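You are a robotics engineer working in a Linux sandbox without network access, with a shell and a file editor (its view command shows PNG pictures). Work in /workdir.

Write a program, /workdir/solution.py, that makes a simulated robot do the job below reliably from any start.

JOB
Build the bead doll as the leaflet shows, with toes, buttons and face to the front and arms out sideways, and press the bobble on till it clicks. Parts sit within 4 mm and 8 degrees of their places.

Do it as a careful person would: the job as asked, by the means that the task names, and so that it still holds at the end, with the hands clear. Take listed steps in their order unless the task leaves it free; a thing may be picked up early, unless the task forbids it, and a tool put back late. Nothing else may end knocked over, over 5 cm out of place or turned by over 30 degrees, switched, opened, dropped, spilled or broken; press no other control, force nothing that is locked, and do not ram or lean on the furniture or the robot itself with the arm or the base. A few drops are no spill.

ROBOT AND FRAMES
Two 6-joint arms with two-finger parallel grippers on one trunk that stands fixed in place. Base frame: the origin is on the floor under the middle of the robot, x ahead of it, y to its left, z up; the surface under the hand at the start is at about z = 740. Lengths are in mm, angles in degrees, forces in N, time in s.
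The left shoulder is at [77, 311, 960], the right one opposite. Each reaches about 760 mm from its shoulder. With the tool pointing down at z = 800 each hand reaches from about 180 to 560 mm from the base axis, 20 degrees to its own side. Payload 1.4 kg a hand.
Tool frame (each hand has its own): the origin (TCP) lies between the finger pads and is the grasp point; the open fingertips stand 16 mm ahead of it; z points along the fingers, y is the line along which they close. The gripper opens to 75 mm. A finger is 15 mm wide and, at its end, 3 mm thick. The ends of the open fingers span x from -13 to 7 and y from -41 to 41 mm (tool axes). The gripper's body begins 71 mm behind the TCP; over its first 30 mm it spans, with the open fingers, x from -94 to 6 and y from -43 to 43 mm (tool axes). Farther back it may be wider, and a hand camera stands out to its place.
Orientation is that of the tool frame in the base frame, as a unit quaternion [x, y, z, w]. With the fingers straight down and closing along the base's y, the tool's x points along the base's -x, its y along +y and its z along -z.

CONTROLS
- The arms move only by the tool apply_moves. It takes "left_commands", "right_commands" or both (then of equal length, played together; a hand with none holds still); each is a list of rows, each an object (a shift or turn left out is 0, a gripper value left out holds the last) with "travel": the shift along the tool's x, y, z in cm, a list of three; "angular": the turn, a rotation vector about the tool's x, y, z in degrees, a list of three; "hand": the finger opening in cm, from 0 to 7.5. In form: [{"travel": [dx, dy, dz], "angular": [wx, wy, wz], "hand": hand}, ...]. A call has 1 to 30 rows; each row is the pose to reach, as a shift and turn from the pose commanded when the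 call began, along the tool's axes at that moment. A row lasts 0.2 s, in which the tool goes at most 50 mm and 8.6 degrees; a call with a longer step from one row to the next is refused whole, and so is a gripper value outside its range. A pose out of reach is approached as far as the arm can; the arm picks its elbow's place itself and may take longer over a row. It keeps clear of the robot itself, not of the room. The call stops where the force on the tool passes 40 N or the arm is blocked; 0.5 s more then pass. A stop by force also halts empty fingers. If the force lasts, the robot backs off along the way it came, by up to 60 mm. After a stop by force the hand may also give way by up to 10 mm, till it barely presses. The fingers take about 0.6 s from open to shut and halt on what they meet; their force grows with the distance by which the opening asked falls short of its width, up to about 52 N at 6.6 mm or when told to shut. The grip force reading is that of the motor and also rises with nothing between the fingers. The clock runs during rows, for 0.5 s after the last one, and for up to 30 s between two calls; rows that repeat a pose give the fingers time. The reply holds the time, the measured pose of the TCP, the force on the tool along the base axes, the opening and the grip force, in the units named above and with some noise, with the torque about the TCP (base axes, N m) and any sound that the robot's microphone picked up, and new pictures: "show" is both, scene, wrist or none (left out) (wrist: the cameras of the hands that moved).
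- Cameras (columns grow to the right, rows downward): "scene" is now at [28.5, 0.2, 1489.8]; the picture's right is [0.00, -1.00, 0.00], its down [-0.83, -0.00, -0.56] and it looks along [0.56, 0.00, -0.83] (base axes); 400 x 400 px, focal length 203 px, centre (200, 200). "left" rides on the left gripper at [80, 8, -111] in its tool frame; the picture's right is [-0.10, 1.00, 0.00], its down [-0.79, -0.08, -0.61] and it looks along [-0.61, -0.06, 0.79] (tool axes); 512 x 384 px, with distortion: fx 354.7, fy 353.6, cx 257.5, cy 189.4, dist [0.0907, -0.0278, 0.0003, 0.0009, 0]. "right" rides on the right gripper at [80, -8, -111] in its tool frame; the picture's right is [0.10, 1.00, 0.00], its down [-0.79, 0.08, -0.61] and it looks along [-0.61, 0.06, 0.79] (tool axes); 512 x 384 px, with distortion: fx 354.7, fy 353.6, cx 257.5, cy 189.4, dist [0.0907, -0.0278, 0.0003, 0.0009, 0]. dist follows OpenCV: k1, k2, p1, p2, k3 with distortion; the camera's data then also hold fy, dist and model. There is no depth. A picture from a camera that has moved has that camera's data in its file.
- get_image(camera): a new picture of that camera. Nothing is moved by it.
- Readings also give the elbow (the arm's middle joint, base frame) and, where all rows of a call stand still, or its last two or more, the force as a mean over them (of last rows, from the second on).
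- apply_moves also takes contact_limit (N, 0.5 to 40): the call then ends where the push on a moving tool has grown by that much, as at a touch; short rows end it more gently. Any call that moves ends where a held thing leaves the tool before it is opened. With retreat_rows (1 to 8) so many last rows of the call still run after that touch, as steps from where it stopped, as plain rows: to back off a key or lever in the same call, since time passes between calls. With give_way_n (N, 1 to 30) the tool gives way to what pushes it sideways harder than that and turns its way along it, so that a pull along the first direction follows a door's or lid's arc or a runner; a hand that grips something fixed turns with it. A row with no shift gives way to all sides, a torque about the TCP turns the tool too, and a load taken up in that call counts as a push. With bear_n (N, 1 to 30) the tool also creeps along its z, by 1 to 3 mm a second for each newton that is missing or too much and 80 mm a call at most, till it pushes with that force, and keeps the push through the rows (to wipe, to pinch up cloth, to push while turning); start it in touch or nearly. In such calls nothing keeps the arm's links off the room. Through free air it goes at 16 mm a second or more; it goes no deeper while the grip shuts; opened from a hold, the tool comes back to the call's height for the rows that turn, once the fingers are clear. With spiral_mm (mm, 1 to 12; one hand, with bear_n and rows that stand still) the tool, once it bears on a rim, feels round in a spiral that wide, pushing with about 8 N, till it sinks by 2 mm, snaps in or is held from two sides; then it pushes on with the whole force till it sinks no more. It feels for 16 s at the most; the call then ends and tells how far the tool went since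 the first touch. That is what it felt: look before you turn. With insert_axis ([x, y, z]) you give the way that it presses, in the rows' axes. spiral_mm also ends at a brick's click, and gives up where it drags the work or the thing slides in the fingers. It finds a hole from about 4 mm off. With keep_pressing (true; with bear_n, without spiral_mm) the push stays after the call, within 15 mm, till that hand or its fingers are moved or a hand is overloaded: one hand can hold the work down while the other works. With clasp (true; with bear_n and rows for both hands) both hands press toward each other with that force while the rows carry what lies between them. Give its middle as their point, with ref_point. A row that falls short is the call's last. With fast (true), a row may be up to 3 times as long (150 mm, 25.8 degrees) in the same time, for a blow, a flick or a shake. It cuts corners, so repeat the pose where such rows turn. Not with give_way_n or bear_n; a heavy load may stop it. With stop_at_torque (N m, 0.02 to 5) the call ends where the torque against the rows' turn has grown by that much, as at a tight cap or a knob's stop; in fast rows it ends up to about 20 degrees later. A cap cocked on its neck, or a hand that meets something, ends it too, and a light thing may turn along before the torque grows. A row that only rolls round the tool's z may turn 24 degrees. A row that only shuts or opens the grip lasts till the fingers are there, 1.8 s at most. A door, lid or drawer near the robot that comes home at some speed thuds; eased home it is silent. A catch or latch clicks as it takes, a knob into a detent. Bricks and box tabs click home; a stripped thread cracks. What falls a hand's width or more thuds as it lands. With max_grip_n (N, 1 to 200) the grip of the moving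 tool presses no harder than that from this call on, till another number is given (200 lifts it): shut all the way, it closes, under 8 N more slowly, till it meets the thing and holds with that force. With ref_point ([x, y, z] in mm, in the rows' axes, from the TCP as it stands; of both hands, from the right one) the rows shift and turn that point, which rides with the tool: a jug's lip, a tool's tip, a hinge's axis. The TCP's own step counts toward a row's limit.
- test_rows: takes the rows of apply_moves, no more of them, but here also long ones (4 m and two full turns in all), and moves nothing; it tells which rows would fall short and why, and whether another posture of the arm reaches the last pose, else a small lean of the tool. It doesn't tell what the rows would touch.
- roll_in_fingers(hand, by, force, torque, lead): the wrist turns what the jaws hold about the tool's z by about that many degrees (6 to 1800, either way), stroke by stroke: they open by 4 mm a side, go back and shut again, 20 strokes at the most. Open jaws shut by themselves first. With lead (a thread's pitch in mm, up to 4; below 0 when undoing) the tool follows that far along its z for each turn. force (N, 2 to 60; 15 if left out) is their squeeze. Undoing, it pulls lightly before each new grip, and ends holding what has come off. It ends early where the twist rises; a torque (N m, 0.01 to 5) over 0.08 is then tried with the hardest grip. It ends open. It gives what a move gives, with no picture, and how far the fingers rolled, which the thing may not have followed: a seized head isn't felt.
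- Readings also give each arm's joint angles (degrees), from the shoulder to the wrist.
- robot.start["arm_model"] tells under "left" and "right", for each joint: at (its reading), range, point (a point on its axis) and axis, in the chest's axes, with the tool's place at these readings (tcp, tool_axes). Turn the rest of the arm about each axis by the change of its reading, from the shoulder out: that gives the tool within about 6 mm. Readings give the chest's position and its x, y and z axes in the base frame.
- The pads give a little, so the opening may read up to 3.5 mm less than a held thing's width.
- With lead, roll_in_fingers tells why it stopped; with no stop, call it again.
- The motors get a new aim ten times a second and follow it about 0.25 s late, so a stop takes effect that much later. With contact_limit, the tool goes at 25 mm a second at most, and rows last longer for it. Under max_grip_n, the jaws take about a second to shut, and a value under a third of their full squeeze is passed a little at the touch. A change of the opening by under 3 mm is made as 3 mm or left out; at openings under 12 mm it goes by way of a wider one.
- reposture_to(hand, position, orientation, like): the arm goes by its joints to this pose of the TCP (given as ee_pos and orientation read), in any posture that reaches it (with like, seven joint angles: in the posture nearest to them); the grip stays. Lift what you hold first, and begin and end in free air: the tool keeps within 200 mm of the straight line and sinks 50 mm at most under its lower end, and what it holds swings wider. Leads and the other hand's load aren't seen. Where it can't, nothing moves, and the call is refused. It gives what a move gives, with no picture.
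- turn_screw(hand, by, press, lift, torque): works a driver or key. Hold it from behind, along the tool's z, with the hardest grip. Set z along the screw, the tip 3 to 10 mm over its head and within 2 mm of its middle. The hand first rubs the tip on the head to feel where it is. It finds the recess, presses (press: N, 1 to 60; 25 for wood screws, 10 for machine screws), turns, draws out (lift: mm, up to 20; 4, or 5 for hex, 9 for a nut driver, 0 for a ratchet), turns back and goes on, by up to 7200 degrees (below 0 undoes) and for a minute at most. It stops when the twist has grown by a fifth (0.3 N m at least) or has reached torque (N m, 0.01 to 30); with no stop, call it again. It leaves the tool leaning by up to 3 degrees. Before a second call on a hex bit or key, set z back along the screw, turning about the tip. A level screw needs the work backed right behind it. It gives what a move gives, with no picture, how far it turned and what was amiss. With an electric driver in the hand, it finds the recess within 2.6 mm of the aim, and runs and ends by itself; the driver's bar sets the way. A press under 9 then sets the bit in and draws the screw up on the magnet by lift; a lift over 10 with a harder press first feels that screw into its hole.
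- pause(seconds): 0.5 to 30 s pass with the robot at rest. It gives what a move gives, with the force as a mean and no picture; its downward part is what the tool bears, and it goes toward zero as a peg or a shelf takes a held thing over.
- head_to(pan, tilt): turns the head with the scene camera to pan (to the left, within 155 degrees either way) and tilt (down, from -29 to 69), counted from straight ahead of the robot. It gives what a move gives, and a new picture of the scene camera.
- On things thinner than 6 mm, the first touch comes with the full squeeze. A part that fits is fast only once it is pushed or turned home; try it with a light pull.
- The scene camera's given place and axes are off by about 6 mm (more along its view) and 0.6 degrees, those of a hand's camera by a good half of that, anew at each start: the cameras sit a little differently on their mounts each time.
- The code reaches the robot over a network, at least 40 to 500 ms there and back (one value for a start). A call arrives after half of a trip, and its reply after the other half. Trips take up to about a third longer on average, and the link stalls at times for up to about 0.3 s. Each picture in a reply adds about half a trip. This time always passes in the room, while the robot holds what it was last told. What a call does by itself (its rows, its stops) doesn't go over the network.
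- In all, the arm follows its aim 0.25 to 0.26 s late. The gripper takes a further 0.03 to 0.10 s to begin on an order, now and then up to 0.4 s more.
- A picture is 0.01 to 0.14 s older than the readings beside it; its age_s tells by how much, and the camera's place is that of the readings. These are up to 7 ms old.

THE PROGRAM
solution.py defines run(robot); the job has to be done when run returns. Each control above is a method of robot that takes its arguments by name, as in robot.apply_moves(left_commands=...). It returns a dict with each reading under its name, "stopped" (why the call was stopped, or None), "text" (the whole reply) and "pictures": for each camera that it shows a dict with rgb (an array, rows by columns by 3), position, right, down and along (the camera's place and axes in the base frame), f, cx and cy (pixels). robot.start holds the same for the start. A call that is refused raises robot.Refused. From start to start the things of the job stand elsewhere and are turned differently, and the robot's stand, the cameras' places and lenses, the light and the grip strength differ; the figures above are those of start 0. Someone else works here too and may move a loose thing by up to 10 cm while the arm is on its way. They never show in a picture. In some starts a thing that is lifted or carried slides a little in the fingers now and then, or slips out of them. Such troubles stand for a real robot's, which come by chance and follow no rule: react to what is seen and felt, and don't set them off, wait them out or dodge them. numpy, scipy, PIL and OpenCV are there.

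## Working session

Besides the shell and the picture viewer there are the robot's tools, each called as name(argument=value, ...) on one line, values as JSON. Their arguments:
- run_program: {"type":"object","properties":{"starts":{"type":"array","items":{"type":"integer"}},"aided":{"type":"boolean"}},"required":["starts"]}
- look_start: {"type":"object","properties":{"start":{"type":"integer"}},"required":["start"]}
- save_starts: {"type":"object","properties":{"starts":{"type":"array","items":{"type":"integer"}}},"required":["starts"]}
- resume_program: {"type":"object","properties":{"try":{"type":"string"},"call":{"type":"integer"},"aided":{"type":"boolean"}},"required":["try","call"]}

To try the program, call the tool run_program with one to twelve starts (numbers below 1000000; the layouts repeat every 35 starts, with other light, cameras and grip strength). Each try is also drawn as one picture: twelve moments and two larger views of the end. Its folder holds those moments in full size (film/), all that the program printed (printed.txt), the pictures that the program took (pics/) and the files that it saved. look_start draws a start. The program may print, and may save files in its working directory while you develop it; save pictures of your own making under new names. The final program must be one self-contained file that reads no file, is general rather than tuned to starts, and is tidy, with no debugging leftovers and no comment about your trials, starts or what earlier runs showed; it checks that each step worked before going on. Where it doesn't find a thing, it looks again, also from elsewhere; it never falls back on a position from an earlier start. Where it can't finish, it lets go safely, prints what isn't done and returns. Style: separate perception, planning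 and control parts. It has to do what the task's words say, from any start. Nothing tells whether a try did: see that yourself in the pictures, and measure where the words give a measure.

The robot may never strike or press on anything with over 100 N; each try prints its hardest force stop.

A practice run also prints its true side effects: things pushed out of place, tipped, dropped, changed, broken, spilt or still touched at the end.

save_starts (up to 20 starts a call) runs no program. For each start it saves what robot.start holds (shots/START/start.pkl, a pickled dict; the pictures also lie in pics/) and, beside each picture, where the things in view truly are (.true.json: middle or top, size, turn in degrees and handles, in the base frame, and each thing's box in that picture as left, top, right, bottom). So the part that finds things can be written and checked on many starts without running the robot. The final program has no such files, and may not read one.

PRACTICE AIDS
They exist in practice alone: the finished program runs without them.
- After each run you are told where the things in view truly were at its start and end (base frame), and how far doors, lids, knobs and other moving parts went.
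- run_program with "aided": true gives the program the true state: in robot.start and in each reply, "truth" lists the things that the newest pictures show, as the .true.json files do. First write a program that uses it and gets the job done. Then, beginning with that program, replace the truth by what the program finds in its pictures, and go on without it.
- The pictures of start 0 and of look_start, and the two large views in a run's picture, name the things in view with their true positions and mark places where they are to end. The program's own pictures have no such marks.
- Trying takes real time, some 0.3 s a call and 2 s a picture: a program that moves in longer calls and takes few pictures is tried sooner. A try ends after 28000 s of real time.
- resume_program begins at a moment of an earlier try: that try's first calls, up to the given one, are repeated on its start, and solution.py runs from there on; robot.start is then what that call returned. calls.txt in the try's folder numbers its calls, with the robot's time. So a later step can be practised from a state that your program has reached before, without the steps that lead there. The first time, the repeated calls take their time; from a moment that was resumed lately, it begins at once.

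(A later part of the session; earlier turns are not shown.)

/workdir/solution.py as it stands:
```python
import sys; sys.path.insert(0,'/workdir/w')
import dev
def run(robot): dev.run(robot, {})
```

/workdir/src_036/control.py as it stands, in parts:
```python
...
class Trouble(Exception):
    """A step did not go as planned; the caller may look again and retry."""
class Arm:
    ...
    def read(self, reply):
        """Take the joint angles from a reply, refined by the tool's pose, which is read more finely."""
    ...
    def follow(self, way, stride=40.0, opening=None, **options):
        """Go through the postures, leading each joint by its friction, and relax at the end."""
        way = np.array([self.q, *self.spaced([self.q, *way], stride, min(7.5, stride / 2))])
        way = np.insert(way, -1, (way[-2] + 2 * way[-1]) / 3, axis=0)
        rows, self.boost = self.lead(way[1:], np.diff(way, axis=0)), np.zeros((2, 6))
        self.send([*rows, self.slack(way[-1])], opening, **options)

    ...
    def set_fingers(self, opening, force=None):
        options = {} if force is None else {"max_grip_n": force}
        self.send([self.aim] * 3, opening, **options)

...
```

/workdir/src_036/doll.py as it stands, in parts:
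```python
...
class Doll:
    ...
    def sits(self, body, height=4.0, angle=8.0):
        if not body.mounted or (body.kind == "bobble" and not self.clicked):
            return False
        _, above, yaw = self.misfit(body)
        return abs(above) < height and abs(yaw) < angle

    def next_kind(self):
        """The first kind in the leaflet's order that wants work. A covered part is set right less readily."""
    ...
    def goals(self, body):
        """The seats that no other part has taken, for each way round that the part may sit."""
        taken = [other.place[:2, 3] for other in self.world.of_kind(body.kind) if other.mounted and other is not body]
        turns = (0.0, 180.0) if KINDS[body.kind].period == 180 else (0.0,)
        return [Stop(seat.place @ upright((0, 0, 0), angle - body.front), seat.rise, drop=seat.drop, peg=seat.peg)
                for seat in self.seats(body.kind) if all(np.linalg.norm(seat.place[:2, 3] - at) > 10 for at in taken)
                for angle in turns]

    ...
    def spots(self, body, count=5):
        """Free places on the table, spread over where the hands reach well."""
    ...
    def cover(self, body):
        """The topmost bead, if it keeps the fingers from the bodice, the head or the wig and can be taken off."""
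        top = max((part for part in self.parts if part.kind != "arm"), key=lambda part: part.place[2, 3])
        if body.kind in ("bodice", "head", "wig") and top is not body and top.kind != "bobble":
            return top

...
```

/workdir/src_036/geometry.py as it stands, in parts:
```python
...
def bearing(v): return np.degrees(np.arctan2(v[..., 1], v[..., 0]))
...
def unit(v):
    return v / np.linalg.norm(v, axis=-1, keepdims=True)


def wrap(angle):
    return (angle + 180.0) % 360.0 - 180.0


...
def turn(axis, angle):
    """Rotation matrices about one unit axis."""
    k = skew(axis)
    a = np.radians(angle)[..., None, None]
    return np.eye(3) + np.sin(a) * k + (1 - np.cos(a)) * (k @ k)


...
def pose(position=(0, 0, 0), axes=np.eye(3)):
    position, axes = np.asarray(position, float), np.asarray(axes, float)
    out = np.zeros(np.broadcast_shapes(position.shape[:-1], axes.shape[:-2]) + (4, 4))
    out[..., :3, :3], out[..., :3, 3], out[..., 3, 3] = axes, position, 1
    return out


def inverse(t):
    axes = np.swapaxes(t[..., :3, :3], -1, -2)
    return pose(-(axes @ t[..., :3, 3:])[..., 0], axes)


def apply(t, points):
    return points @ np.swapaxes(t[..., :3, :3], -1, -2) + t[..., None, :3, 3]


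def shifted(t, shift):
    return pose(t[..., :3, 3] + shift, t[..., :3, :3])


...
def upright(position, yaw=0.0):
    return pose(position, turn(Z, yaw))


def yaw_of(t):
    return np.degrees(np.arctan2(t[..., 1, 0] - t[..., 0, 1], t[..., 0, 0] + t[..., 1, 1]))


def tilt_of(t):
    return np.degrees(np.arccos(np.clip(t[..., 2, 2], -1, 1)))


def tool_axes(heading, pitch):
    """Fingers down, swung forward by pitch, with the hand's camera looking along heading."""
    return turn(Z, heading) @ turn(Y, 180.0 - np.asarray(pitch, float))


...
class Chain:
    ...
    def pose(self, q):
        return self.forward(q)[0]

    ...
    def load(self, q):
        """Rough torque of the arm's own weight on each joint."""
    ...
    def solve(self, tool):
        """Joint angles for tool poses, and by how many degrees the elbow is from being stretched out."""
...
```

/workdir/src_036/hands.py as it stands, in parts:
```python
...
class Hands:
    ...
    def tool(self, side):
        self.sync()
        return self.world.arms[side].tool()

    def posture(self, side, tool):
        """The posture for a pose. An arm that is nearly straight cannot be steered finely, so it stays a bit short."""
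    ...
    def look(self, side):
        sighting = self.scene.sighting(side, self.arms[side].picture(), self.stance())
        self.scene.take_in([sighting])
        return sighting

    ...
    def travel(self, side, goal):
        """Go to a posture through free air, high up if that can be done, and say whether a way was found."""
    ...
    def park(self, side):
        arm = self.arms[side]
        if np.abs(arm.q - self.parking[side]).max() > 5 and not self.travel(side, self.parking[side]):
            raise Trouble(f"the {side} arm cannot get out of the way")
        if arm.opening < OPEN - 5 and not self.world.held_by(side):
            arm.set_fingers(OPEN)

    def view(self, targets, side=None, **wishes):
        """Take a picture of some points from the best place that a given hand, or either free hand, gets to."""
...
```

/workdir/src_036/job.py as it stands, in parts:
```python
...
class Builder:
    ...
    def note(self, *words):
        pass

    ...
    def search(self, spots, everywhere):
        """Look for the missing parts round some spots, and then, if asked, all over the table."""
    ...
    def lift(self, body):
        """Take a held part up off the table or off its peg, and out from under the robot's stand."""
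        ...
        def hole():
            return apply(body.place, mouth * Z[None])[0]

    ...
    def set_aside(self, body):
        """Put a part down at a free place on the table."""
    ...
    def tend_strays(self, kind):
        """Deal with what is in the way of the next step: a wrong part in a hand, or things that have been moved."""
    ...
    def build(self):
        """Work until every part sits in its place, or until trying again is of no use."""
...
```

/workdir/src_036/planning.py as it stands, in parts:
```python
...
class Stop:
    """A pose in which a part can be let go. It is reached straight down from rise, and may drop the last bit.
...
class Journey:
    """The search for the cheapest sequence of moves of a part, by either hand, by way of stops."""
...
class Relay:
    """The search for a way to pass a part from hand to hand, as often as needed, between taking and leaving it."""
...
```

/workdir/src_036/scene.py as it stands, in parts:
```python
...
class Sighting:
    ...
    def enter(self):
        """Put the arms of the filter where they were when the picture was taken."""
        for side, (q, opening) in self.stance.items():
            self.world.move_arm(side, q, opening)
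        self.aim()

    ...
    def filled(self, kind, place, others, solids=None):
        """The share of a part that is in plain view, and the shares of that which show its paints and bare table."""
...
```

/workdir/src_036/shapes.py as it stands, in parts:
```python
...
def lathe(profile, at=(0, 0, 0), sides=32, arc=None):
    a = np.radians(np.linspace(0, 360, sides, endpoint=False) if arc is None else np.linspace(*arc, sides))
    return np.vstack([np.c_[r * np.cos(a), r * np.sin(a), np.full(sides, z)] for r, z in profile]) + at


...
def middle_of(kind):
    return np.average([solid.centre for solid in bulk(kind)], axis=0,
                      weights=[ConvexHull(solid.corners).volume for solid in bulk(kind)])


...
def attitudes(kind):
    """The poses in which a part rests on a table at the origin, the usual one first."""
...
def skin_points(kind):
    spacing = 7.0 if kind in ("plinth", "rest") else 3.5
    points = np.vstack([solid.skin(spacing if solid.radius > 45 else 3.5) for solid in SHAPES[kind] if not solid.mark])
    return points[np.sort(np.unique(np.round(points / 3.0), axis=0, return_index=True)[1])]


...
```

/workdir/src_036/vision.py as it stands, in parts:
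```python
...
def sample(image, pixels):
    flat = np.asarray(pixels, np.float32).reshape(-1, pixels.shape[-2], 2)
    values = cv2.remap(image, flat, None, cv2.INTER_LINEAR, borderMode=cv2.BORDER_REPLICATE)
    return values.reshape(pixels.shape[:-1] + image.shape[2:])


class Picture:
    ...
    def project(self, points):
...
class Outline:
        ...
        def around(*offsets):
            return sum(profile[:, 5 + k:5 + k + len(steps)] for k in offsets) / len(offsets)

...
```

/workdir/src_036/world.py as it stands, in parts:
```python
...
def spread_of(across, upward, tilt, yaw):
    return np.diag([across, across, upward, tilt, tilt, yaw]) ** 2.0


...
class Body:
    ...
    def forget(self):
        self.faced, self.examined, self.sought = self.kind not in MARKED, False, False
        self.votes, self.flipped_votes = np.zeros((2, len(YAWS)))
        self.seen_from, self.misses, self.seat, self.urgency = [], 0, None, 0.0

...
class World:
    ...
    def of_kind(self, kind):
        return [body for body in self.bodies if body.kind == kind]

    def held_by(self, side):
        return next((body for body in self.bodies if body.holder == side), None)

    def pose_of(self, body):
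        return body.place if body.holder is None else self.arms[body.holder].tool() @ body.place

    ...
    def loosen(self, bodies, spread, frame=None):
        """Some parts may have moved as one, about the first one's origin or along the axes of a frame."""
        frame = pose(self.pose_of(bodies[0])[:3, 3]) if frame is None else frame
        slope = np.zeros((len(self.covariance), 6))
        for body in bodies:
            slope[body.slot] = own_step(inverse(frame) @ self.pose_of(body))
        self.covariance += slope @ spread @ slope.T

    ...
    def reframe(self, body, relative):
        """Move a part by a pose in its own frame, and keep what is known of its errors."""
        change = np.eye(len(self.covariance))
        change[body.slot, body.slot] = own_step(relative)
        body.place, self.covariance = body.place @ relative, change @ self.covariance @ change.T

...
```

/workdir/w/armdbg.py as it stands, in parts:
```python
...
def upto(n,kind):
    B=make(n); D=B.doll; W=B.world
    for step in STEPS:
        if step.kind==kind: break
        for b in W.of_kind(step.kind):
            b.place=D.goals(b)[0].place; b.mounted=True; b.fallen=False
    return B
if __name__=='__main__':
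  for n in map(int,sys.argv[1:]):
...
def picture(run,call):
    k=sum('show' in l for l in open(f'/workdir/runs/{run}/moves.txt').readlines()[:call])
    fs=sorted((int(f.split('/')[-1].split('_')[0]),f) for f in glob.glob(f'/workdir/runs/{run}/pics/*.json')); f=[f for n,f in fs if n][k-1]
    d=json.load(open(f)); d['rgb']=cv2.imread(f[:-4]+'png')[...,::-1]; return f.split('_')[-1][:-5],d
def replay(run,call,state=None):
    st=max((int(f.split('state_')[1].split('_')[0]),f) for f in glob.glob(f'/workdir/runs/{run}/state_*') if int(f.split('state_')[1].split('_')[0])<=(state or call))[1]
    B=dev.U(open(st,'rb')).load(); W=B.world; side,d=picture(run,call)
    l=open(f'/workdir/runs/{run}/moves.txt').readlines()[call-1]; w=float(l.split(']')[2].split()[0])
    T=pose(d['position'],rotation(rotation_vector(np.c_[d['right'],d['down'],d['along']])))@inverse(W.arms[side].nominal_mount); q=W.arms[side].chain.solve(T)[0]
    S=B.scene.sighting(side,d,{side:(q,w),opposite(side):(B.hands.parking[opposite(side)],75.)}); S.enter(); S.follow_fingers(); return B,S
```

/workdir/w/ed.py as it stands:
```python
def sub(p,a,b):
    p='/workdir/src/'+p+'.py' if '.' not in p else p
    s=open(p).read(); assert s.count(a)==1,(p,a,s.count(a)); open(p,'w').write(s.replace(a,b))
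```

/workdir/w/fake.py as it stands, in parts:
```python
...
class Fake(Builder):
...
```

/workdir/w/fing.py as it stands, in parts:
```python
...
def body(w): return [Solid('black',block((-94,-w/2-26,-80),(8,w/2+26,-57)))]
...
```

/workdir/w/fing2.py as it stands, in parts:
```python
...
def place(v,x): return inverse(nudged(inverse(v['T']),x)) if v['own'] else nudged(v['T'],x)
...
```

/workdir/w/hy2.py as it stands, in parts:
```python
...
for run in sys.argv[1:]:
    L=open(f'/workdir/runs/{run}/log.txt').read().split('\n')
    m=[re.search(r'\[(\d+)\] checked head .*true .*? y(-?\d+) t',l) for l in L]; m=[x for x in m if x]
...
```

View /workdir/w/a.png

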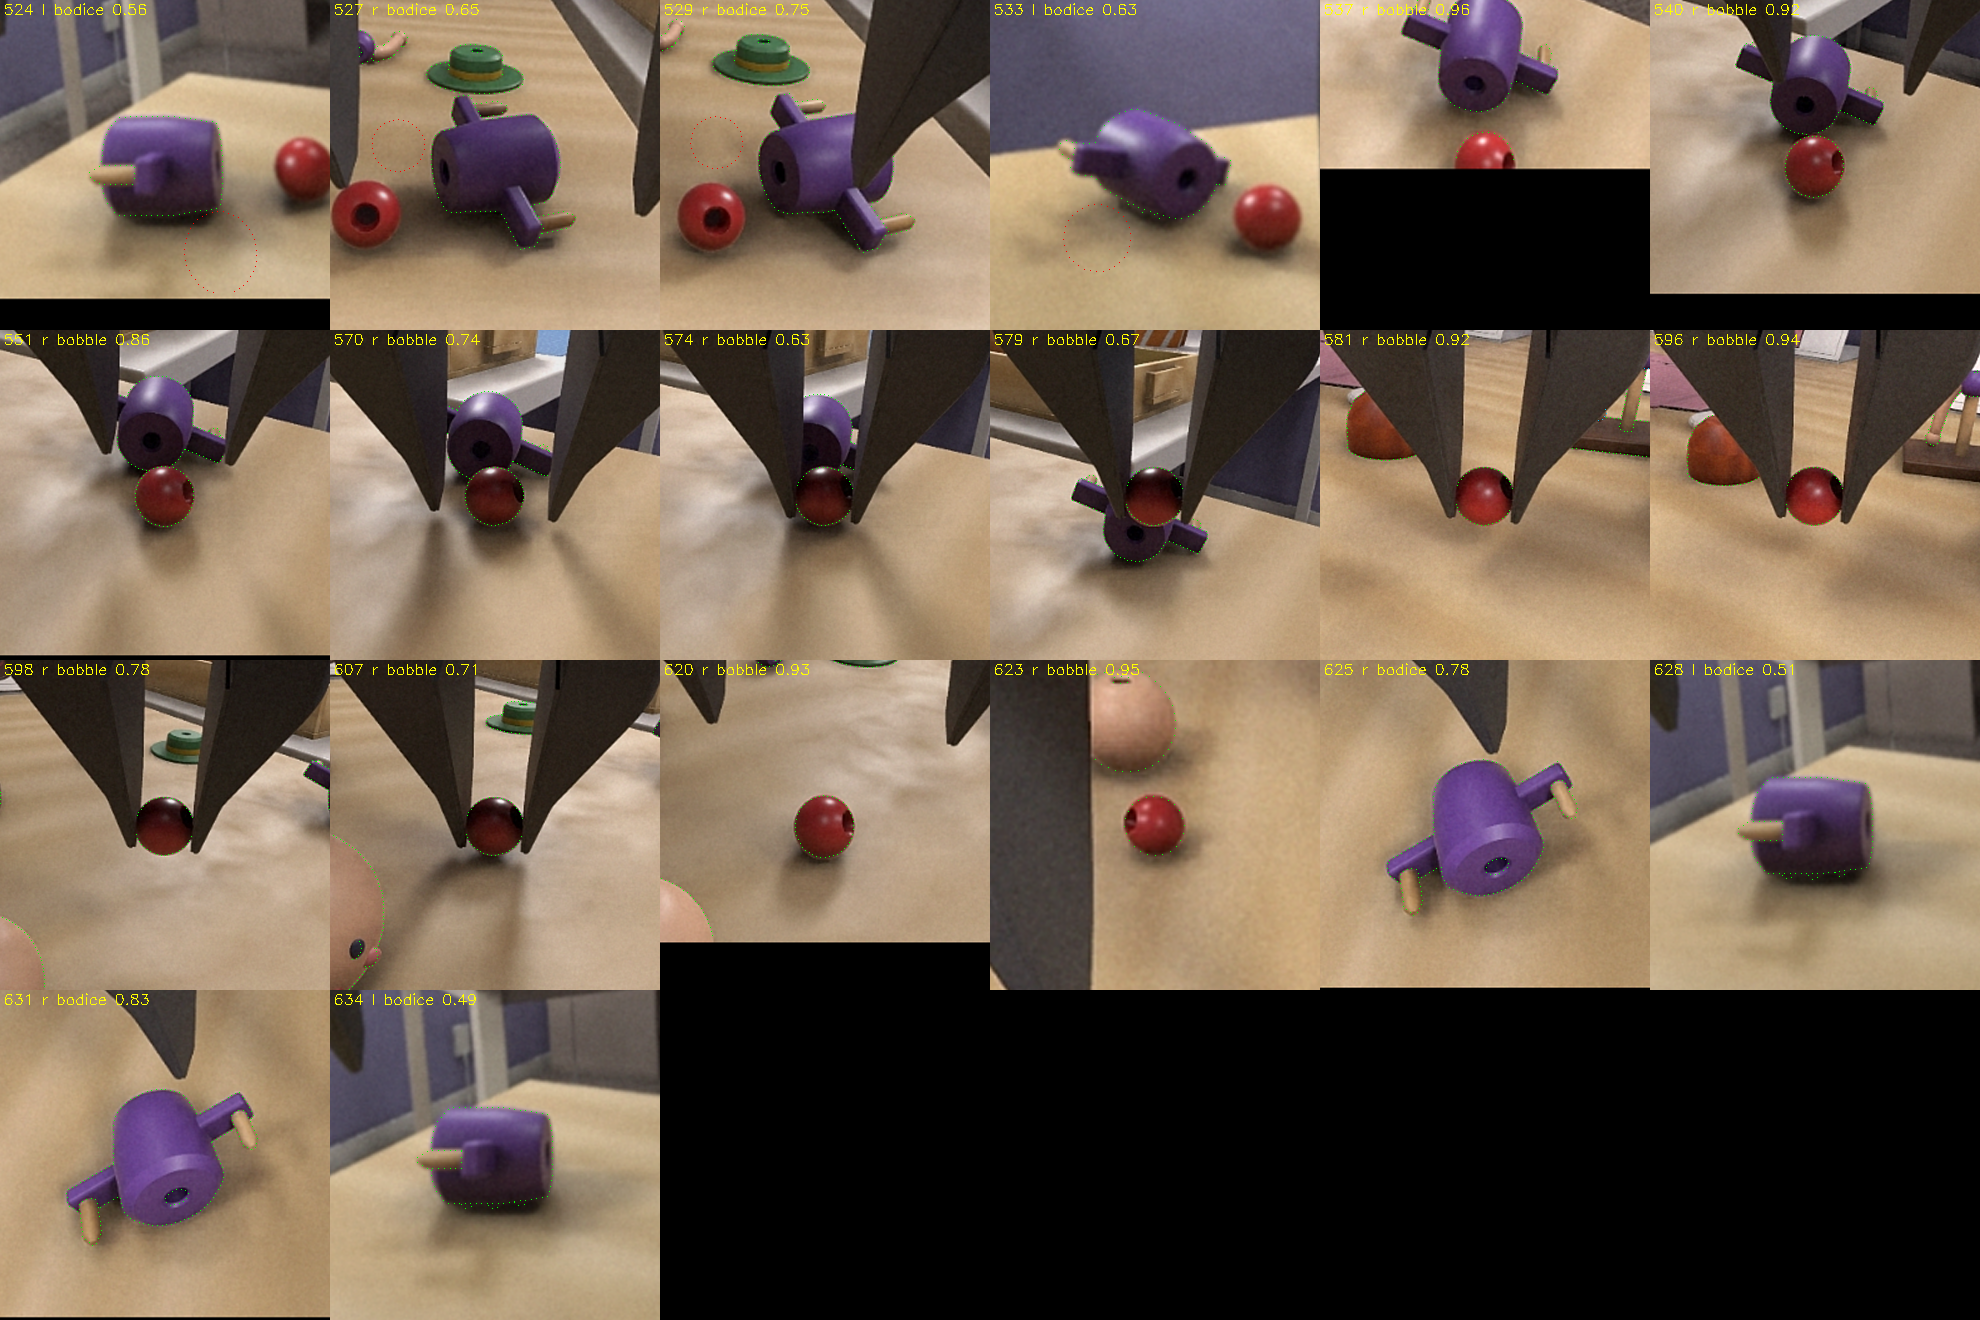

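```bash
cd /workdir; export OMP_NUM_THREADS=1 OPENBLAS_NUM_THREADS=1; cat > w/att.py <<'E'
"""every kind x attitude at random spots: does the dry run get it mounted?"""
import sys; sys.path.insert(0,'/workdir/w')
from armdbg import *
class Done(Exception): pass
def trial(n,kind,a,rng,verbose=False):
    B=upto(n,kind); D=B.doll; W=B.world; b=W.of_kind(kind)[0]
    for o in W.of_kind(kind)[1:]: o.place=D.goals(o)[0].place; o.mounted=True; o.fallen=False
    others=cKDTree(np.vstack([apply(o.place,skin_points(o.kind))[:,:2] for o in W.bodies if o is not b]))
    for _ in range(1000):
        xy=rng.uniform((230,-220),(600,380)); T=upright((*xy,TABLE),rng.uniform(0,360))@attitudes(kind)[a]
        if others.query(apply(T,skin_points(kind))[:,:2])[0].min()>4: break
    W.put(b,T,spread_of(1,1,1,1)); b.fallen=True; b.examined=True; b.faced=True
    old=B.tend_strays
    def tend(k):
        if b.mounted and D.sits(b) or (b.mounted and kind=='bobble'): raise Done
        return old(k)
    B.tend_strays=tend; Fake.log=[]; t=time.time(); B.MOST_MOVES=25; B.MOST_TROUBLES=4
    try: B.build(); ok=False
    except Done: ok=True
    return ok,xy,yaw_of(T),' '.join(l.replace(kind[:4]+':','') for l in Fake.log),time.time()-t
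if __name__=='__main__':
    reps=int(sys.argv[1])
    for kind in sys.argv[2:]:
        kind,*which=kind.split(':')
        for a in map(int,which) if which else range(1,len(attitudes(kind))):
            rng=np.random.default_rng(a); out=[]
            for r in range(reps):
                n=int(rng.integers(35)); ok,xy,yaw,log,t=trial(n,kind,a,rng)
                out.append(f"{log[:40]}" if ok else f"FAIL({n},{xy.round()},{log[:70]})")
            print(kind,a,int(tilt_of(attitudes(kind)[a])),' | '.join(out),flush=True)
E
(timeout 560 python w/att.py 5 bodice shoe stocking skirt > w/c1.txt 2>&1 &) ; timeout 560 python w/att.py 5 hat wig flounce sash ruff head > w/c2.txt 2>&1; sleep 5; cat w/c1.txt w/c2.txt
```

```text
Giving up: no way was found to move the bodice.
Giving up: no way was found to move the bodice.
Giving up: no way was found to move the bodice.
Giving up: no way was found to move the bodice.
Giving up: no way was found to move the bodice.
bodice 1 89 FAIL(16,[ 582. -134.],bodice:NONE !no way was found to move the bodice bodice:NONE !no way w) | FAIL(17,[345.  34.],bodice:NONE !no way was found to move the bodice bodice:NONE !no way w) | FAIL(8,[ 433. -203.],bodice:NONE bobb:R* !no way was found to move the bodice bodice:NONE !) | FAIL(14,[429. -22.],bodice:NONE !no way was found to move the bodice bodice:NONE !no way w) | FAIL(4,[ 398. -140.],bodice:NONE !no way was found to move the bodice bodice:NONE !no way w)
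Giving up: no way was found to move the bodice.
Giving up: no way was found to move the bodice.
Giving up: no way was found to move the bodice.
Giving up: no way was found to move the bodice.
Giving up: no way was found to move the bodice.
bodice 2 89 FAIL(29,[340. 269.],bodice:NONE !no way was found to move the bodice bodice:NONE !no way w) | FAIL(9,[452. 217.],bodice:NONE wig:L* !no way was found to move the bodice bodice:NONE !n) | FAIL(30,[332. 174.],bodice:NONE !no way was found to move the bodice bodice:NONE !no way w) | FAIL(1,[286.  40.],bodice:NONE !no way was found to move the bodice bodice:NONE !no way w) | FAIL(33,[ 375. -108.],bodice:NONE !no way was found to move the bodice bodice:NONE !no way w)
bodice 3 180 L* L | R* R | R* L | L* L | R* L
bodice 4 97 L | R* L | L | L* L | L
bodice 5 97 R* L | R* L | L* R | R | R* R
shoe 1 178 R=L(9) L | R=L(12) L | R=L(12) L | R=L(12) L | R=L(13) L
hat 1 180 R=L(7) L | R=L(7) L | R=L(7) L | R=L(7) L | R=L(7) L
wig 1 178 R=L(7) L | L=R(14) R | R=L(14) L | R=L(15) L | R=L(14) L
wig 2 112 L=R(15) R | L | R | R | L=R(14) R
wig 3 61 L* R | L* R | R* L | L* R | L* L
Giving up: no way was found to move the wig.
wig 4 115 L=R(15) R | L=R(14) R | FAIL(20,[594.   2.],NONE hat:R* !no way was found to move the wig NONE !no way was found t) | R=L(11) L | L=R(14) R
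wig 5 115 L=R(14) R | L=R(15) R | L=R(15) R | L=R(14) R | R=L(14) L
flounce 1 180 R=L(7) L | L* R | R* L | L* R | R* L
flounce 2 90 L | R | R | R | L
sash 1 180 R=L(7) L | L* R | R* L | L* R | R* L
sash 2 89 L | L | R | R | L
```

```bash
cd /workdir; export OMP_NUM_THREADS=1 OPENBLAS_NUM_THREADS=1; (python w/att.py 4 shoe:2:3:4 stocking skirt ruff head > w/c2.txt 2>&1 &) ; sleep 4; cd w; python - <<'E'
from ed import sub
sub('planning','''    "bodice": [Hold((0, 0, 25), 30.8, 0, -1, 50)],''','''    "bodice": [Hold((0, 0, 25), 30.8, 0, -1, 50), Hold((0, 0, 16.5), 62, 0, 0, back=1, cost=16.0),
               Hold((0, 0, 17.6), 35.2, -99, 0, lean=90, back=-2, cost=10.0)],''')
E
cd ..; timeout 500 python w/att.py 6 bodice:1:2; cat w/c2.txt
```

```text
bodice 1 89 R* L | R=L(9) L noview | R=L(7) L | R=L(9) L | L=R(14) R | R=L(7) L
bodice 2 89 L | L* L | L* L | L* L | R=L(7) L | L=R(12) R
shoe 2 90 L* R | L=R(30) R* R | L=R(10) R | L=R(12) R
```

```bash
cd /workdir/w; export OMP_NUM_THREADS=1 OPENBLAS_NUM_THREADS=1; python - <<'E'
from ed import sub
sub('geometry','''        """Joint angles for tool poses, and by how many degrees the elbow is from being stretched out."""''',
'''        """Joint angles for tool poses, and by how many degrees the elbow is from being too straight to steer by.
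        That comes sooner when the tool lies nearly along the elbow's axis."""''')
sub('geometry','''        middle = (self.low + self.high) / 2
        return middle + wrap(q - middle), np.where(np.abs(cosine) < 1, bend - 12, -90.0)''',
'''        middle, across = (self.low + self.high) / 2, np.linalg.norm(np.cross(pointing, pitch_axis), axis=-1)
        room = bend * np.sqrt(np.minimum(1.3 * across, 1)) - 12
        return middle + wrap(q - middle), np.where(np.abs(cosine) < 1, room, -90.0)''')
sub('planning','''            for k, space in enumerate(self.spaces):
                room = space.arm.posture(np.array([shifted(tools, Z * h) for h in (0, stop.rise + 8)]))[1].min(0)
                cost = (self.grip_costs[likely] + ((pitch - 25) / 55) ** 2) / 2 + 8 / np.maximum(room, 1)
''','''            # A part may turn out to sit askew in the fingers, and the arm should have room to make up for that.
            yaws = (-6, 6) if stop in self.goals and self.body.kind == "arm" else ()
            ways = [shifted(tools, Z * height) for height in (0, stop.rise + 8)]
            ways += [stop.place @ upright(Z * stop.rise / 2, yaw) @ self.tools[likely] for yaw in yaws]
            for k, space in enumerate(self.spaces):
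                if self.world.held_by(space.side) not in (None, self.body):
                    continue
                rooms = space.arm.posture(np.array(ways))[1]
                room = rooms[:2].min(0)
                cost = (self.grip_costs[likely] + ((pitch - 25) / 55) ** 2) / 2 + 8 / np.maximum(rooms.min(0), 1)
''')
sub('doll','''        if not moves[-1] or moves[-1].cost > 2 * Journey.LEG + 2:
            moves.append(Relay(journey).solve())''','''        hands_free = all(other is body or not other.holder for other in self.world.bodies)
        if hands_free and (not moves[-1] or moves[-1].cost > 2 * Journey.LEG + 2):
            moves.append(Relay(journey).solve())''')
sub('doll','''        """The move that puts a part down at a free place; at need just as it is held."""''',
'''        """The move that puts a part down at a free place; at need just as it is held, or any way up."""''')
sub('doll','''        held = pose(axes=self.world.pose_of(body)[:3, :3])
        held = shifted(held, Z * (1 - apply(held, skin_points(body.kind))[:, 2].min()))
        stops += [Stop(upright((*spot, TABLE), yaw) @ held, cost=20.0, drop=24.0)
                  for spot in self.spots(body) for yaw in np.arange(0.0, 360.0, 30.0)]
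''','''        for axes, cost in ((self.world.arms[body.holder].tool()[:3, :3], 20.0), (tool_axes(0, 25), 35.0)):
            held = pose(axes=axes @ body.place[:3, :3])
            held = shifted(held, Z * (1 - apply(held, skin_points(body.kind))[:, 2].min()))
            stops += [Stop(upright((*spot, TABLE), yaw) @ held, cost=cost, drop=24.0)
                      for spot in self.spots(body) for yaw in np.arange(0.0, 360.0, 30.0)]
''')
sub('hands','''        arm = self.arms[side]
        if np.abs(arm.q - self.parking[side]).max() > 5 and not self.travel(side, self.parking[side]):
            raise Trouble(f"the {side} arm cannot get out of the way")
        if arm.opening < OPEN - 5 and not self.world.held_by(side):
            arm.set_fingers(OPEN)
''','''        if np.abs(self.arms[side].q - self.parking[side]).max() > 5 and not self.travel(side, self.parking[side]):
            raise Trouble(f"the {side} arm cannot get out of the way")
        self.clear_view(side)

    def clear_view(self, side):
        if self.arms[side].opening < OPEN - 5 and not self.world.held_by(side):
            self.arms[side].set_fingers(OPEN)
''')
sub('hands','''                if self.arms[option].opening < OPEN - 5:
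                    self.arms[option].set_fingers(OPEN)
                return self.look(option)''','''                self.clear_view(option)
                return self.look(option)''')
E
cat c2.txt
```

```text
shoe 2 90 L* R | L=R(30) R* R | L=R(10) R | L=R(12) R
```

```bash
sleep 120; ps aux | grep att.py | head; cat /workdir/w/c2.txt
```

```text
agent    12158  0.0  0.0   4320  2656 ?        S    02:57   0:00 grep att.py
shoe 2 90 L* R | L=R(30) R* R | L=R(10) R | L=R(12) R
shoe 3 90 NONE !no way was found to move the shoe  | L=R(11) R | L=R(13) R | L=R(10) R
```

```bash
cd /workdir/w; export OMP_NUM_THREADS=1 OPENBLAS_NUM_THREADS=1; python - <<'E'
from ed import sub
sub('job','''    def tend_strays(self, kind):
        """Deal with what is in the way of the next step: a wrong part in a hand, or things that have been moved."""
        held = [body for body in self.world.bodies if body.holder]
        if held and held[0].kind != kind:
            self.set_aside(held[0])
        elif self.doll.plinth.misses > 1 and (not held or held[0].aloft):
''','''    def tend_strays(self, kind, bodies):
        """Deal with what is in the way of the next step: a wrong part in a hand, or things that have been moved.
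        A wrong part may wait in one hand while the other sets right what is on the doll already."""
        held = [body for body in self.world.bodies if body.holder]
        stray = self.doll.stray(kind)
        if stray and bodies and (bodies[0].mounted or (bodies[0].holder and not bodies[0].aloft)):
            if not stray.aloft:
                self.lift(stray)
            self.hands.park(stray.holder)
        elif stray:
            self.set_aside(stray)
        elif self.doll.plinth.misses > 1 and (not held or held[0].aloft):
''')
sub('job','self.tend_strays(self.doll.next_kind()[0])','self.tend_strays(*self.doll.next_kind())')
sub('job','''            if self.doll.cover(body):
                body.corrections -= 0.5
                self.set_aside(self.doll.cover(body))
''','''            obstacle = self.doll.stray(body.kind) or self.doll.cover(body)
            if obstacle:
                body.corrections -= 0.5
                self.set_aside(obstacle)
''')
sub('doll','''    def burden(self, body):''','''    def stray(self, kind):
        """A part in a hand that is not of this kind, if there is any."""
        return next((body for body in self.world.bodies if body.holder and body.kind != kind), None)

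    def burden(self, body):''')
sub('doll','''        hands_free = all(other is body or not other.holder for other in self.world.bodies)
        if hands_free and (not moves[-1] or moves[-1].cost > 2 * Journey.LEG + 2):''','''        if not self.stray(body.kind) and (not moves[-1] or moves[-1].cost > 2 * Journey.LEG + 2):''')
E
sed -i 's/def tend(k):/def tend(*k):/; s/return old(k)/return old(*k)/' att.py; cat ../src/vision.py | sed -n 1,110p
```

```text
from shapes import *
import cv2
from functools import cached_property
# ---- begin
# ======================================================================================
# Perception, part 1: fitting shapes to a picture. Poses here are in the camera's frame.
# ======================================================================================
CONTRAST = np.array([[0.3, 0.3, 0.3], [1, -1, 0], [0.5, 0.5, -1]], np.float32).T


def table_colour(rgb):
    """Samples of the bare table top in a picture: the white balance for all paints."""
    samples = cv2.blur(rgb.astype(np.float32), (5, 5))[::6, ::6].reshape(-1, 3) + 1
    red, blue = np.log(samples[:, 0] / samples[:, 1]), np.log(samples[:, 2] / samples[:, 1])
    return samples[(red > 0.08) & (red < 0.42) & (blue < -0.15) & (blue > -0.55) & (samples[:, 1] > 55)]


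def log_colour(colour):
    """How magenta, how warm and how bright a colour is. Shade is warm from the table, which is taken out."""
    colour = np.maximum(colour, 0) + np.float32(0.03)
    red, green, blue = np.moveaxis(np.log(colour), -1, 0)
    bright = np.log(colour.mean(-1))
    return np.stack([(red + blue) / 2 - green, (red - blue) / 2 + 0.14 * bright, bright], -1)


def likeness(colour, paint):
    """How well a colour suits a paint. In deep shade colours are less sure."""
    magenta, warm, bright = ((colour[..., k] - paint[..., k]) / paint[..., k + 3] for k in range(3))
    gloom = 1 + 0.9 * np.maximum(-1.3 - colour[..., 2], 0)
    return np.exp(-0.25 * ((magenta ** 2 + warm ** 2) / gloom ** 2 + np.maximum(bright, -0.6 * bright / gloom) ** 2))


def sample(image, pixels):
    flat = np.asarray(pixels, np.float32).reshape(-1, pixels.shape[-2], 2)
    values = cv2.remap(image, flat, None, cv2.INTER_LINEAR, borderMode=cv2.BORDER_REPLICATE)
    return values.reshape(pixels.shape[:-1] + image.shape[2:])


class Picture:
    def __init__(self, data, white):
        self.rgb = data["rgb"]
        self.image = cv2.GaussianBlur(self.rgb.astype(np.float32), (0, 0), 0.6) / np.float32(white)
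        self.focal = np.array([data["f"], data.get("fy", data["f"])])
        self.centre = np.array([data["cx"], data["cy"]])
        self.distortion = np.array(data.get("dist", np.zeros(5)), float)
        self.size = np.array(self.rgb.shape[1::-1])
        self.paint_maps = {}

    @cached_property
    def colours(self):
        return log_colour(cv2.GaussianBlur(self.image, (0, 0), 0.7))

    def paint_map(self, name):
        """How surely each pixel shows that paint rather than the table or a rival, from 0 to 255."""
        if name not in self.paint_maps:
            own = likeness(self.colours, np.float32(PAINTS[name]))
            rival = 1.5 * likeness(self.colours, np.float32(PAINTS[RIVALS[name]])) if name in RIVALS else 0
            self.paint_maps[name] = np.uint8(np.minimum(319 * own / (own + self.bare + rival + 0.18), 255))
        return self.paint_maps[name]

    @cached_property
    def bare(self):
        return likeness(self.colours, PAINT_TABLE[-1])

    def project(self, points):
        depth = np.maximum(points[..., 2], 1)
        x, y = points[..., 0] / depth, points[..., 1] / depth
        r = np.minimum(x * x + y * y, 1.6)
        k1, k2, p1, p2, _ = self.distortion
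        gain = 1 + k1 * r + k2 * r * r
        return np.stack([x * gain + 2 * p1 * x * y + p2 * (r + 2 * x * x),
                         y * gain + p1 * (r + 2 * y * y) + 2 * p2 * x * y], -1) * self.focal + self.centre

    def rays(self, pixels):
        matrix = np.array([[self.focal[0], 0, self.centre[0]], [0, self.focal[1], self.centre[1]], [0, 0, 1]])
        flat = cv2.undistortPoints(np.asarray(pixels, float).reshape(-1, 1, 2), matrix, self.distortion)[:, 0]
        return unit(np.c_[flat, np.ones(len(flat))])

    def holds(self, pixels, border=3):
        return ((pixels > border) & (pixels < self.size - 1 - border)).all(-1)

    def flow(self, place, points):
        """Pixel motion of a shape's points for each of the six parts of a step of its pose."""
        seen = apply(place, points)
        lens = np.zeros((len(points), 2, 3))
        lens[:, 0, 0] = lens[:, 1, 1] = 1
        lens[:, :, 2] = -seen[:, :2] / seen[:, 2:]
        lens = lens @ place[:3, :3] * (self.focal[0] / seen[:, 2, None, None])
        return np.concatenate([lens, -np.radians(lens @ skew(points))], -1)


def cast(shapes, rays):
    """For each ray: the distance to the first solid, the number of its shape, and its paint."""
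    nearest, owner, paint = np.full(len(rays), np.inf), np.full(len(rays), -1), np.full(len(rays), -1)
    middle = unit(rays.sum(0))
    spread = np.arccos(np.clip((rays @ middle).min(), -1, 1))
    for number, (place, solids) in enumerate(shapes):
        origin, local, towards = -place[:3, 3] @ place[:3, :3], rays @ place[:3, :3], middle @ place[:3, :3]
        for solid in solids:
            offset = solid.centre - origin
            distance = np.sqrt(offset @ offset)
            if distance > solid.radius and (np.arccos(min(1.0, offset @ towards / distance))
                                            > spread + np.arcsin(solid.radius / distance)):
                continue
            found = solid.hit(origin, local)
            closer = found < nearest
            nearest[closer], owner[closer], paint[closer] = found[closer], number, solid.paint
    return nearest, owner, paint
```

```bash
cd /workdir/w; export OMP_NUM_THREADS=1 OPENBLAS_NUM_THREADS=1; python - <<'E'
from ed import sub
sub('shapes','''YAWS = np.arange(0.0, 360.0, 4.0)
''','''YAWS = np.arange(0.0, 360.0, 4.0)
# The ways in which the bobble may lie once it has rolled.
ROLLS = np.vstack([turn(Z, YAWS[::2]) @ turn(Y, tilt) for tilt in np.arange(44.0, 181.0, 8.0)])
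''')
sub('scene','''    def outline_votes(self, body, places):''','''    def hole_votes(self, body):
        """For each way that the bobble may lie: how much darker than its rim the mouth of its hole would be."""
        middle = apply(self.fits[body].place, middle_of(body.kind)[None])[0]
        places = pose(middle, self.view[:3, :3] @ ROLLS)
        mouth, rim = (sample(self.picture.colours, self.picture.project(apply(places, lathe([ring], sides=8))))[..., 2]
                      for ring in ((2.2, -8.7), (6.0, -7.6)))
        contrast = np.percentile(rim, 25, axis=1) - np.percentile(mouth, 75, axis=1)
        plain_view = self.filled(body.kind, self.fits[body].place, self.others(body))[0] > 0.9 and middle[2] < NEAR
        return np.clip(3 * places[:, :3, 2] @ unit(middle) - 0.6, 0, 1) * np.clip(4 * contrast, -0.5, 1.5) * plain_view

    def outline_votes(self, body, places):''')
E
cat > bob.py <<'E'
from armdbg import *
import re
def looks(run,lo,hi):
    return [int(m[1]) for l in open(f'/workdir/runs/{run}/log.txt') for m in [re.match(r'\[(\d+)\]\s+look.*bobb\.',l)] if m and lo<=int(m[1])<=hi]
def show(run,calls,xy=None):
    tot=0; out=[]
    for c in calls:
        B,S=replay(run,c); W=B.world; b=W.of_kind('bobble')[0]
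        if b.holder or b.mounted: continue
        if xy is not None: W.put(b,upright((*xy,TABLE)),spread_of(4,1,.2,.1))
        S.follow(b)
        if b not in S.fits: continue
        v=S.hole_votes(b)
        if not v.any(): continue
        tot=tot+v; k=v.argmax(); out.append(f"{c}:{S.fits[b].place[2,3]:.0f}:{v.max():.1f}"+(f"@{bearing(ROLLS[k][:,2]):.0f},{tilt_of(pose(axes=ROLLS[k])):.0f}" if v.max()>.5 else ''))
    k=np.argmax(tot); print(run,' '.join(out),'TOT',np.max(tot).round(1),bearing(ROLLS[k][:,2]).round(),tilt_of(pose(axes=ROLLS[k])).round(),flush=True)
if __name__=='__main__':
    show('036_start171',[519,521,524,527,529,533,537,540,551,570],(425.3,-158.9))
    show('036_start171',looks('036_start171',620,660),(381.7,-51.7))
    for s in (140,141,149,151,153,154,157,160):
        run=f'036_start{s}'; L=open(f'/workdir/runs/{run}/log.txt').read()
        a=int(re.search(r'\[(\d+)\] ===== bobble',L)[1]); z=int(re.search(r'\[(\d+)\] before closing bobble',L)[1])
        show(run,looks(run,a,z)[-4:]+looks(run,60,a)[::12][:8])
E
python bob.py; cat c2.txt
```

```text
036_start171 521:220:1.1@48,116 524:216:0.3 533:226:0.3 540:167:1.3@40,116 551:160:1.5@40,116 570:153:1.5@32,108 TOT 4.9 40.0 116.0
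036_start171 620:169:1.4@64,116 625:305:1.4@64,124 646:261:1.5@56,108 TOT 4.1 64.0 116.0
036_start140 1042:156:0.4 1045:150:1.0@-88,124 1048:147:1.5@-32,116 65:160:0.6@0,44 148:206:0.5@-88,116 567:188:0.6@16,172 TOT 1.9 -80.0 44.0
036_start141 1047:160:0.1 1051:152:0.6@-40,132 1054:146:1.5@-32,124 72:213:0.2 621:247:0.5@-96,124 1002:170:0.5@160,164 TOT 0.9 -40.0 124.0
036_start149 1018:161:0.4 1021:154:0.4 1024:148:1.3@16,124 952:232:0.5@-32,132 TOT 0.6 -64.0 124.0
036_start151 1049:157:0.1 1053:152:1.1@-48,124 1057:150:1.5@-40,116 484:134:0.5 TOT 1.5 -48.0 124.0
036_start153 1179:145:0.5@-48,124 1183:140:1.0@-32,132 1188:137:1.1@48,108 504:186:0.3 TOT 2.3 -48.0 124.0
036_start154 1231:157:0.1 1235:151:0.2 1240:148:1.2@-16,116 TOT 0.7 -16.0 116.0
036_start157 1084:219:0.4 1087:152:0.2 1090:147:1.5@-48,124 1095:143:1.5@-24,116 1038:180:1.1@-104,44 TOT 1.8 -40.0 124.0
036_start160 1024:157:0.7@-56,132 1027:149:1.1@-32,132 1030:145:1.3@-64,116 163:274:0.5@-16,60 TOT 1.3 -56.0 132.0
shoe 2 90 L* R | L=R(30) R* R | L=R(10) R | L=R(12) R
shoe 3 90 NONE !no way was found to move the shoe  | L=R(11) R | L=R(13) R | L=R(10) R
```

```bash
cd /workdir/w; export OMP_NUM_THREADS=1 OPENBLAS_NUM_THREADS=1; sed -i 's/np.clip(4 \* contrast, -0.5, 1.5)/np.clip(4 * contrast, -0.5, 15)/' ../src/scene.py; cat > bob2.py <<'E'
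from bob import *
r='036_start171'
for c in (527,529,521,524,533):
    B,S=replay(r,c); B0=dev.U(open(f'/workdir/runs/{r}/none_533.pkl','rb')).load(); W=B0.world; S.world=W; S.enter(); b=W.of_kind('bobble')[0]; W.loosen([b],spread_of(2,1,.1,.1)); S.follow(b)
    if b in S.fits: v=S.hole_votes(b); k=v.argmax(); print(c,S.fits[b].place[2,3].round(),v.max().round(1),bearing(ROLLS[k][:,2]).round(),tilt_of(pose(axes=ROLLS[k])).round())
show(r,[537,540,551],(425.3,-158.9))
show(r,looks(r,620,660),(381.7,-51.7))
for s in (157,160,164,173,140):
    run=f'036_start{s}'; L=open(f'/workdir/runs/{run}/log.txt').read()
    a=int(re.search(r'\[(\d+)\] ===== bobble',L)[1]); z=int(re.search(r'\[(\d+)\] before closing bobble',L)[1])
    show(run,looks(run,a,z)[-5:-2]+looks(run,60,a)[::-6][:14])
E
python bob2.py
```

```text
527 175.0 3.5 48.0 116.0
529 177.0 3.9 48.0 116.0
521 221.0 1.1 48.0 116.0
524 215.0 0.3 -120.0 52.0
533 225.0 0.4 -72.0 52.0
036_start171 540:167:1.7@48,116 551:160:1.5@40,116 TOT 2.9 48.0 116.0
036_start171 620:169:1.9@64,116 625:305:1.5@64,124 646:261:3.6@64,116 TOT 6.7 64.0 116.0
036_start157 1084:219:0.4 1087:152:0.2 1042:189:0.4 619:264:0.3 TOT 0.3 -112.0 52.0
036_start160 1024:157:0.7@-56,132 506:82:0.7@24,156 163:274:0.5@-16,60 TOT 0.7 -56.0 132.0
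036_start164 1101:162:0.3 566:228:0.9@-32,52 321:257:0.7@-56,44 TOT 1.0 -48.0 44.0
036_start173 879:161:0.7@-64,116 161:281:0.5 TOT 0.7 -64.0 116.0
036_start140 1042:156:0.4 883:218:0.8@-88,52 852:195:0.5@-64,116 579:194:0.3 106:290:0.5 82:175:0.4 TOT 0.9 -80.0 52.0
```

```bash
cd /workdir/w; export OMP_NUM_THREADS=1 OPENBLAS_NUM_THREADS=1; python - <<'E'
from ed import sub
sub('scene','np.clip(4 * contrast, -0.5, 15)','np.clip(4 * contrast, -0.5, 4)')
sub('shapes','''-0.875, 0.995, 32, 13))],''','''-0.875, 0.995, 32, 13)), hole(0.1, 3.9)],''')
sub('world','''        self.mounted = self.fallen = self.aloft = self.pegged = False
''','''        self.mounted = self.fallen = self.aloft = self.pegged = self.moved = False
''')
sub('world','''    pegged = False  # DEV
''','''    pegged = moved = False  # DEV
''')
sub('scene','''                body.forget()
            else:''','''                body.forget()
                body.moved = True
            else:''')
sub('job','''            self.hands.view(middle, facing=around[known.argmin()])
''','''            self.hands.view(middle, facing=around[known.argmin()])

    def find_hole(self, body):
        """A bobble that has been moved may lie any way up. Look all round it for its hole."""
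        centre, votes = pose(middle_of(body.kind)), np.zeros(len(ROLLS))
        self.world.loosen([body], spread_of(1.0, 1.5, 0, 0))
        for facing in (X, Y, -X, -Y, None):
            facing = -ROLLS[votes.argmax(), :, 2] if facing is None else facing
            sighting = self.hands.view((body.place @ centre)[None, :3, 3], facing=facing, near=160.0)
            votes += sighting.hole_votes(body) if sighting and body in sighting.fits else 0
        self.note("hole", body, votes.max())
        if votes.max() > 3:
            self.world.reframe(body, centre @ pose(axes=body.place[:3, :3].T @ ROLLS[votes.argmax()]) @ inverse(centre))
            self.world.loosen([body], spread_of(0, 0, 5, 5), body.place @ centre)
            body.fallen = True
''')
sub('job','''        body.examined, around = True, turn(Z, np.arange(0.0, 360.0, 30.0))[:, :, 0]
''','''        body.examined, around = True, turn(Z, np.arange(0.0, 360.0, 30.0))[:, :, 0]
        if body.kind == "bobble" and body.moved:
            self.find_hole(body)
''')
sub('doll','''        and a head that hides its face is first stood on the table."""
        if body.kind == "head" and body.fallen and not body.faced:''','''        and a fallen bobble, or a head that hides its face, is first stood on the table."""
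        if body.fallen and (body.kind == "bobble" or (body.kind == "head" and not body.faced)):''')
E
cat c2.txt; grep -n "DEV" -r ../src build.py
```

```text
shoe 2 90 L* R | L=R(30) R* R | L=R(10) R | L=R(12) R
shoe 3 90 NONE !no way was found to move the shoe  | L=R(11) R | L=R(13) R | L=R(10) R
../src/world.py:19:    pegged = moved = False  # DEV
build.py:24:s=re.sub(r' *[^\n]*# DEV\n\n?','',s)
```

```bash
cd /workdir; export OMP_NUM_THREADS=1 OPENBLAS_NUM_THREADS=1; cat > w/prof.py <<'E'
from att import *
import cProfile,pstats,signal
def stop(*a): raise KeyboardInterrupt
signal.signal(signal.SIGALRM,stop); signal.alarm(100)
rng=np.random.default_rng(2); pr=cProfile.Profile()
try:
    n=int(rng.integers(35)); pr.enable(); print(trial(n,'shoe',2,rng)); n=int(rng.integers(35)); print(trial(n,'shoe',2,rng))
except KeyboardInterrupt: pass
pr.disable(); pstats.Stats(pr).sort_stats('cumtime').print_stats(22)
E
python w/prof.py | cut -c1-150 | tail -32
```

```text
(True, array([340.4, 268.5]), np.float64(33.089739168634885), 'L* R', 32.48022174835205)
         49248348 function calls (49246149 primitive calls) in 99.999 seconds

   Ordered by: cumulative time
   List reduced from 619 to 22 due to restriction <22>

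   ncalls  tottime  percall  cumtime  percall filename:lineno(function)
        9    0.000    0.000  153.037   17.004 /workdir/src/job.py:375(advance)
        2    0.002    0.001   99.952   49.976 /workdir/src/job.py:442(build)
        8    0.002    0.000   96.161   12.020 /workdir/src/doll.py:273(plan)
        8    0.001    0.000   96.151   12.019 /workdir/src/doll.py:259(best_move)
       14    0.706    0.050   81.335    5.810 /workdir/src/planning.py:401(solve)
     2573    0.457    0.000   51.205    0.020 /workdir/src/planning.py:350(check)
     1011   29.834    0.030   43.969    0.043 /workdir/src/planning.py:370(cheapest)
     2791   10.142    0.004   34.533    0.012 /workdir/src/planning.py:86(gaps)
        1    0.003    0.003   32.528   32.528 /workdir/w/att.py:5(trial)
    51937    4.297    0.000   24.874    0.000 /workdir/src/geometry.py:114(forward)
341547/341546    3.687    0.000   19.426    0.000 /workdir/src/geometry.py:28(turn)
     5675    0.038    0.000   19.238    0.003 /workdir/src/planning.py:75(limbs)
    31406    0.310    0.000   18.195    0.001 /workdir/src/world.py:84(bend)
    31451    0.766    0.000   17.909    0.001 /workdir/src/geometry.py:134(load)
   341578    0.660    0.000   15.035    0.000 /workdir/src/geometry.py:24(skew)
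     5594    0.263    0.000   14.483    0.003 /workdir/src/world.py:102(posture)
     5737    0.188    0.000   12.405    0.002 /workdir/src/planning.py:36(link_balls)
   429334   11.609    0.000   11.609    0.000 {method 'reduce' of 'numpy.ufunc' objects}
   295835    0.196    0.000   11.377    0.000 {method 'min' of 'numpy.ndarray' objects}
     2884    0.036    0.000   10.021    0.003 /workdir/src/planning.py:80(apart)
```

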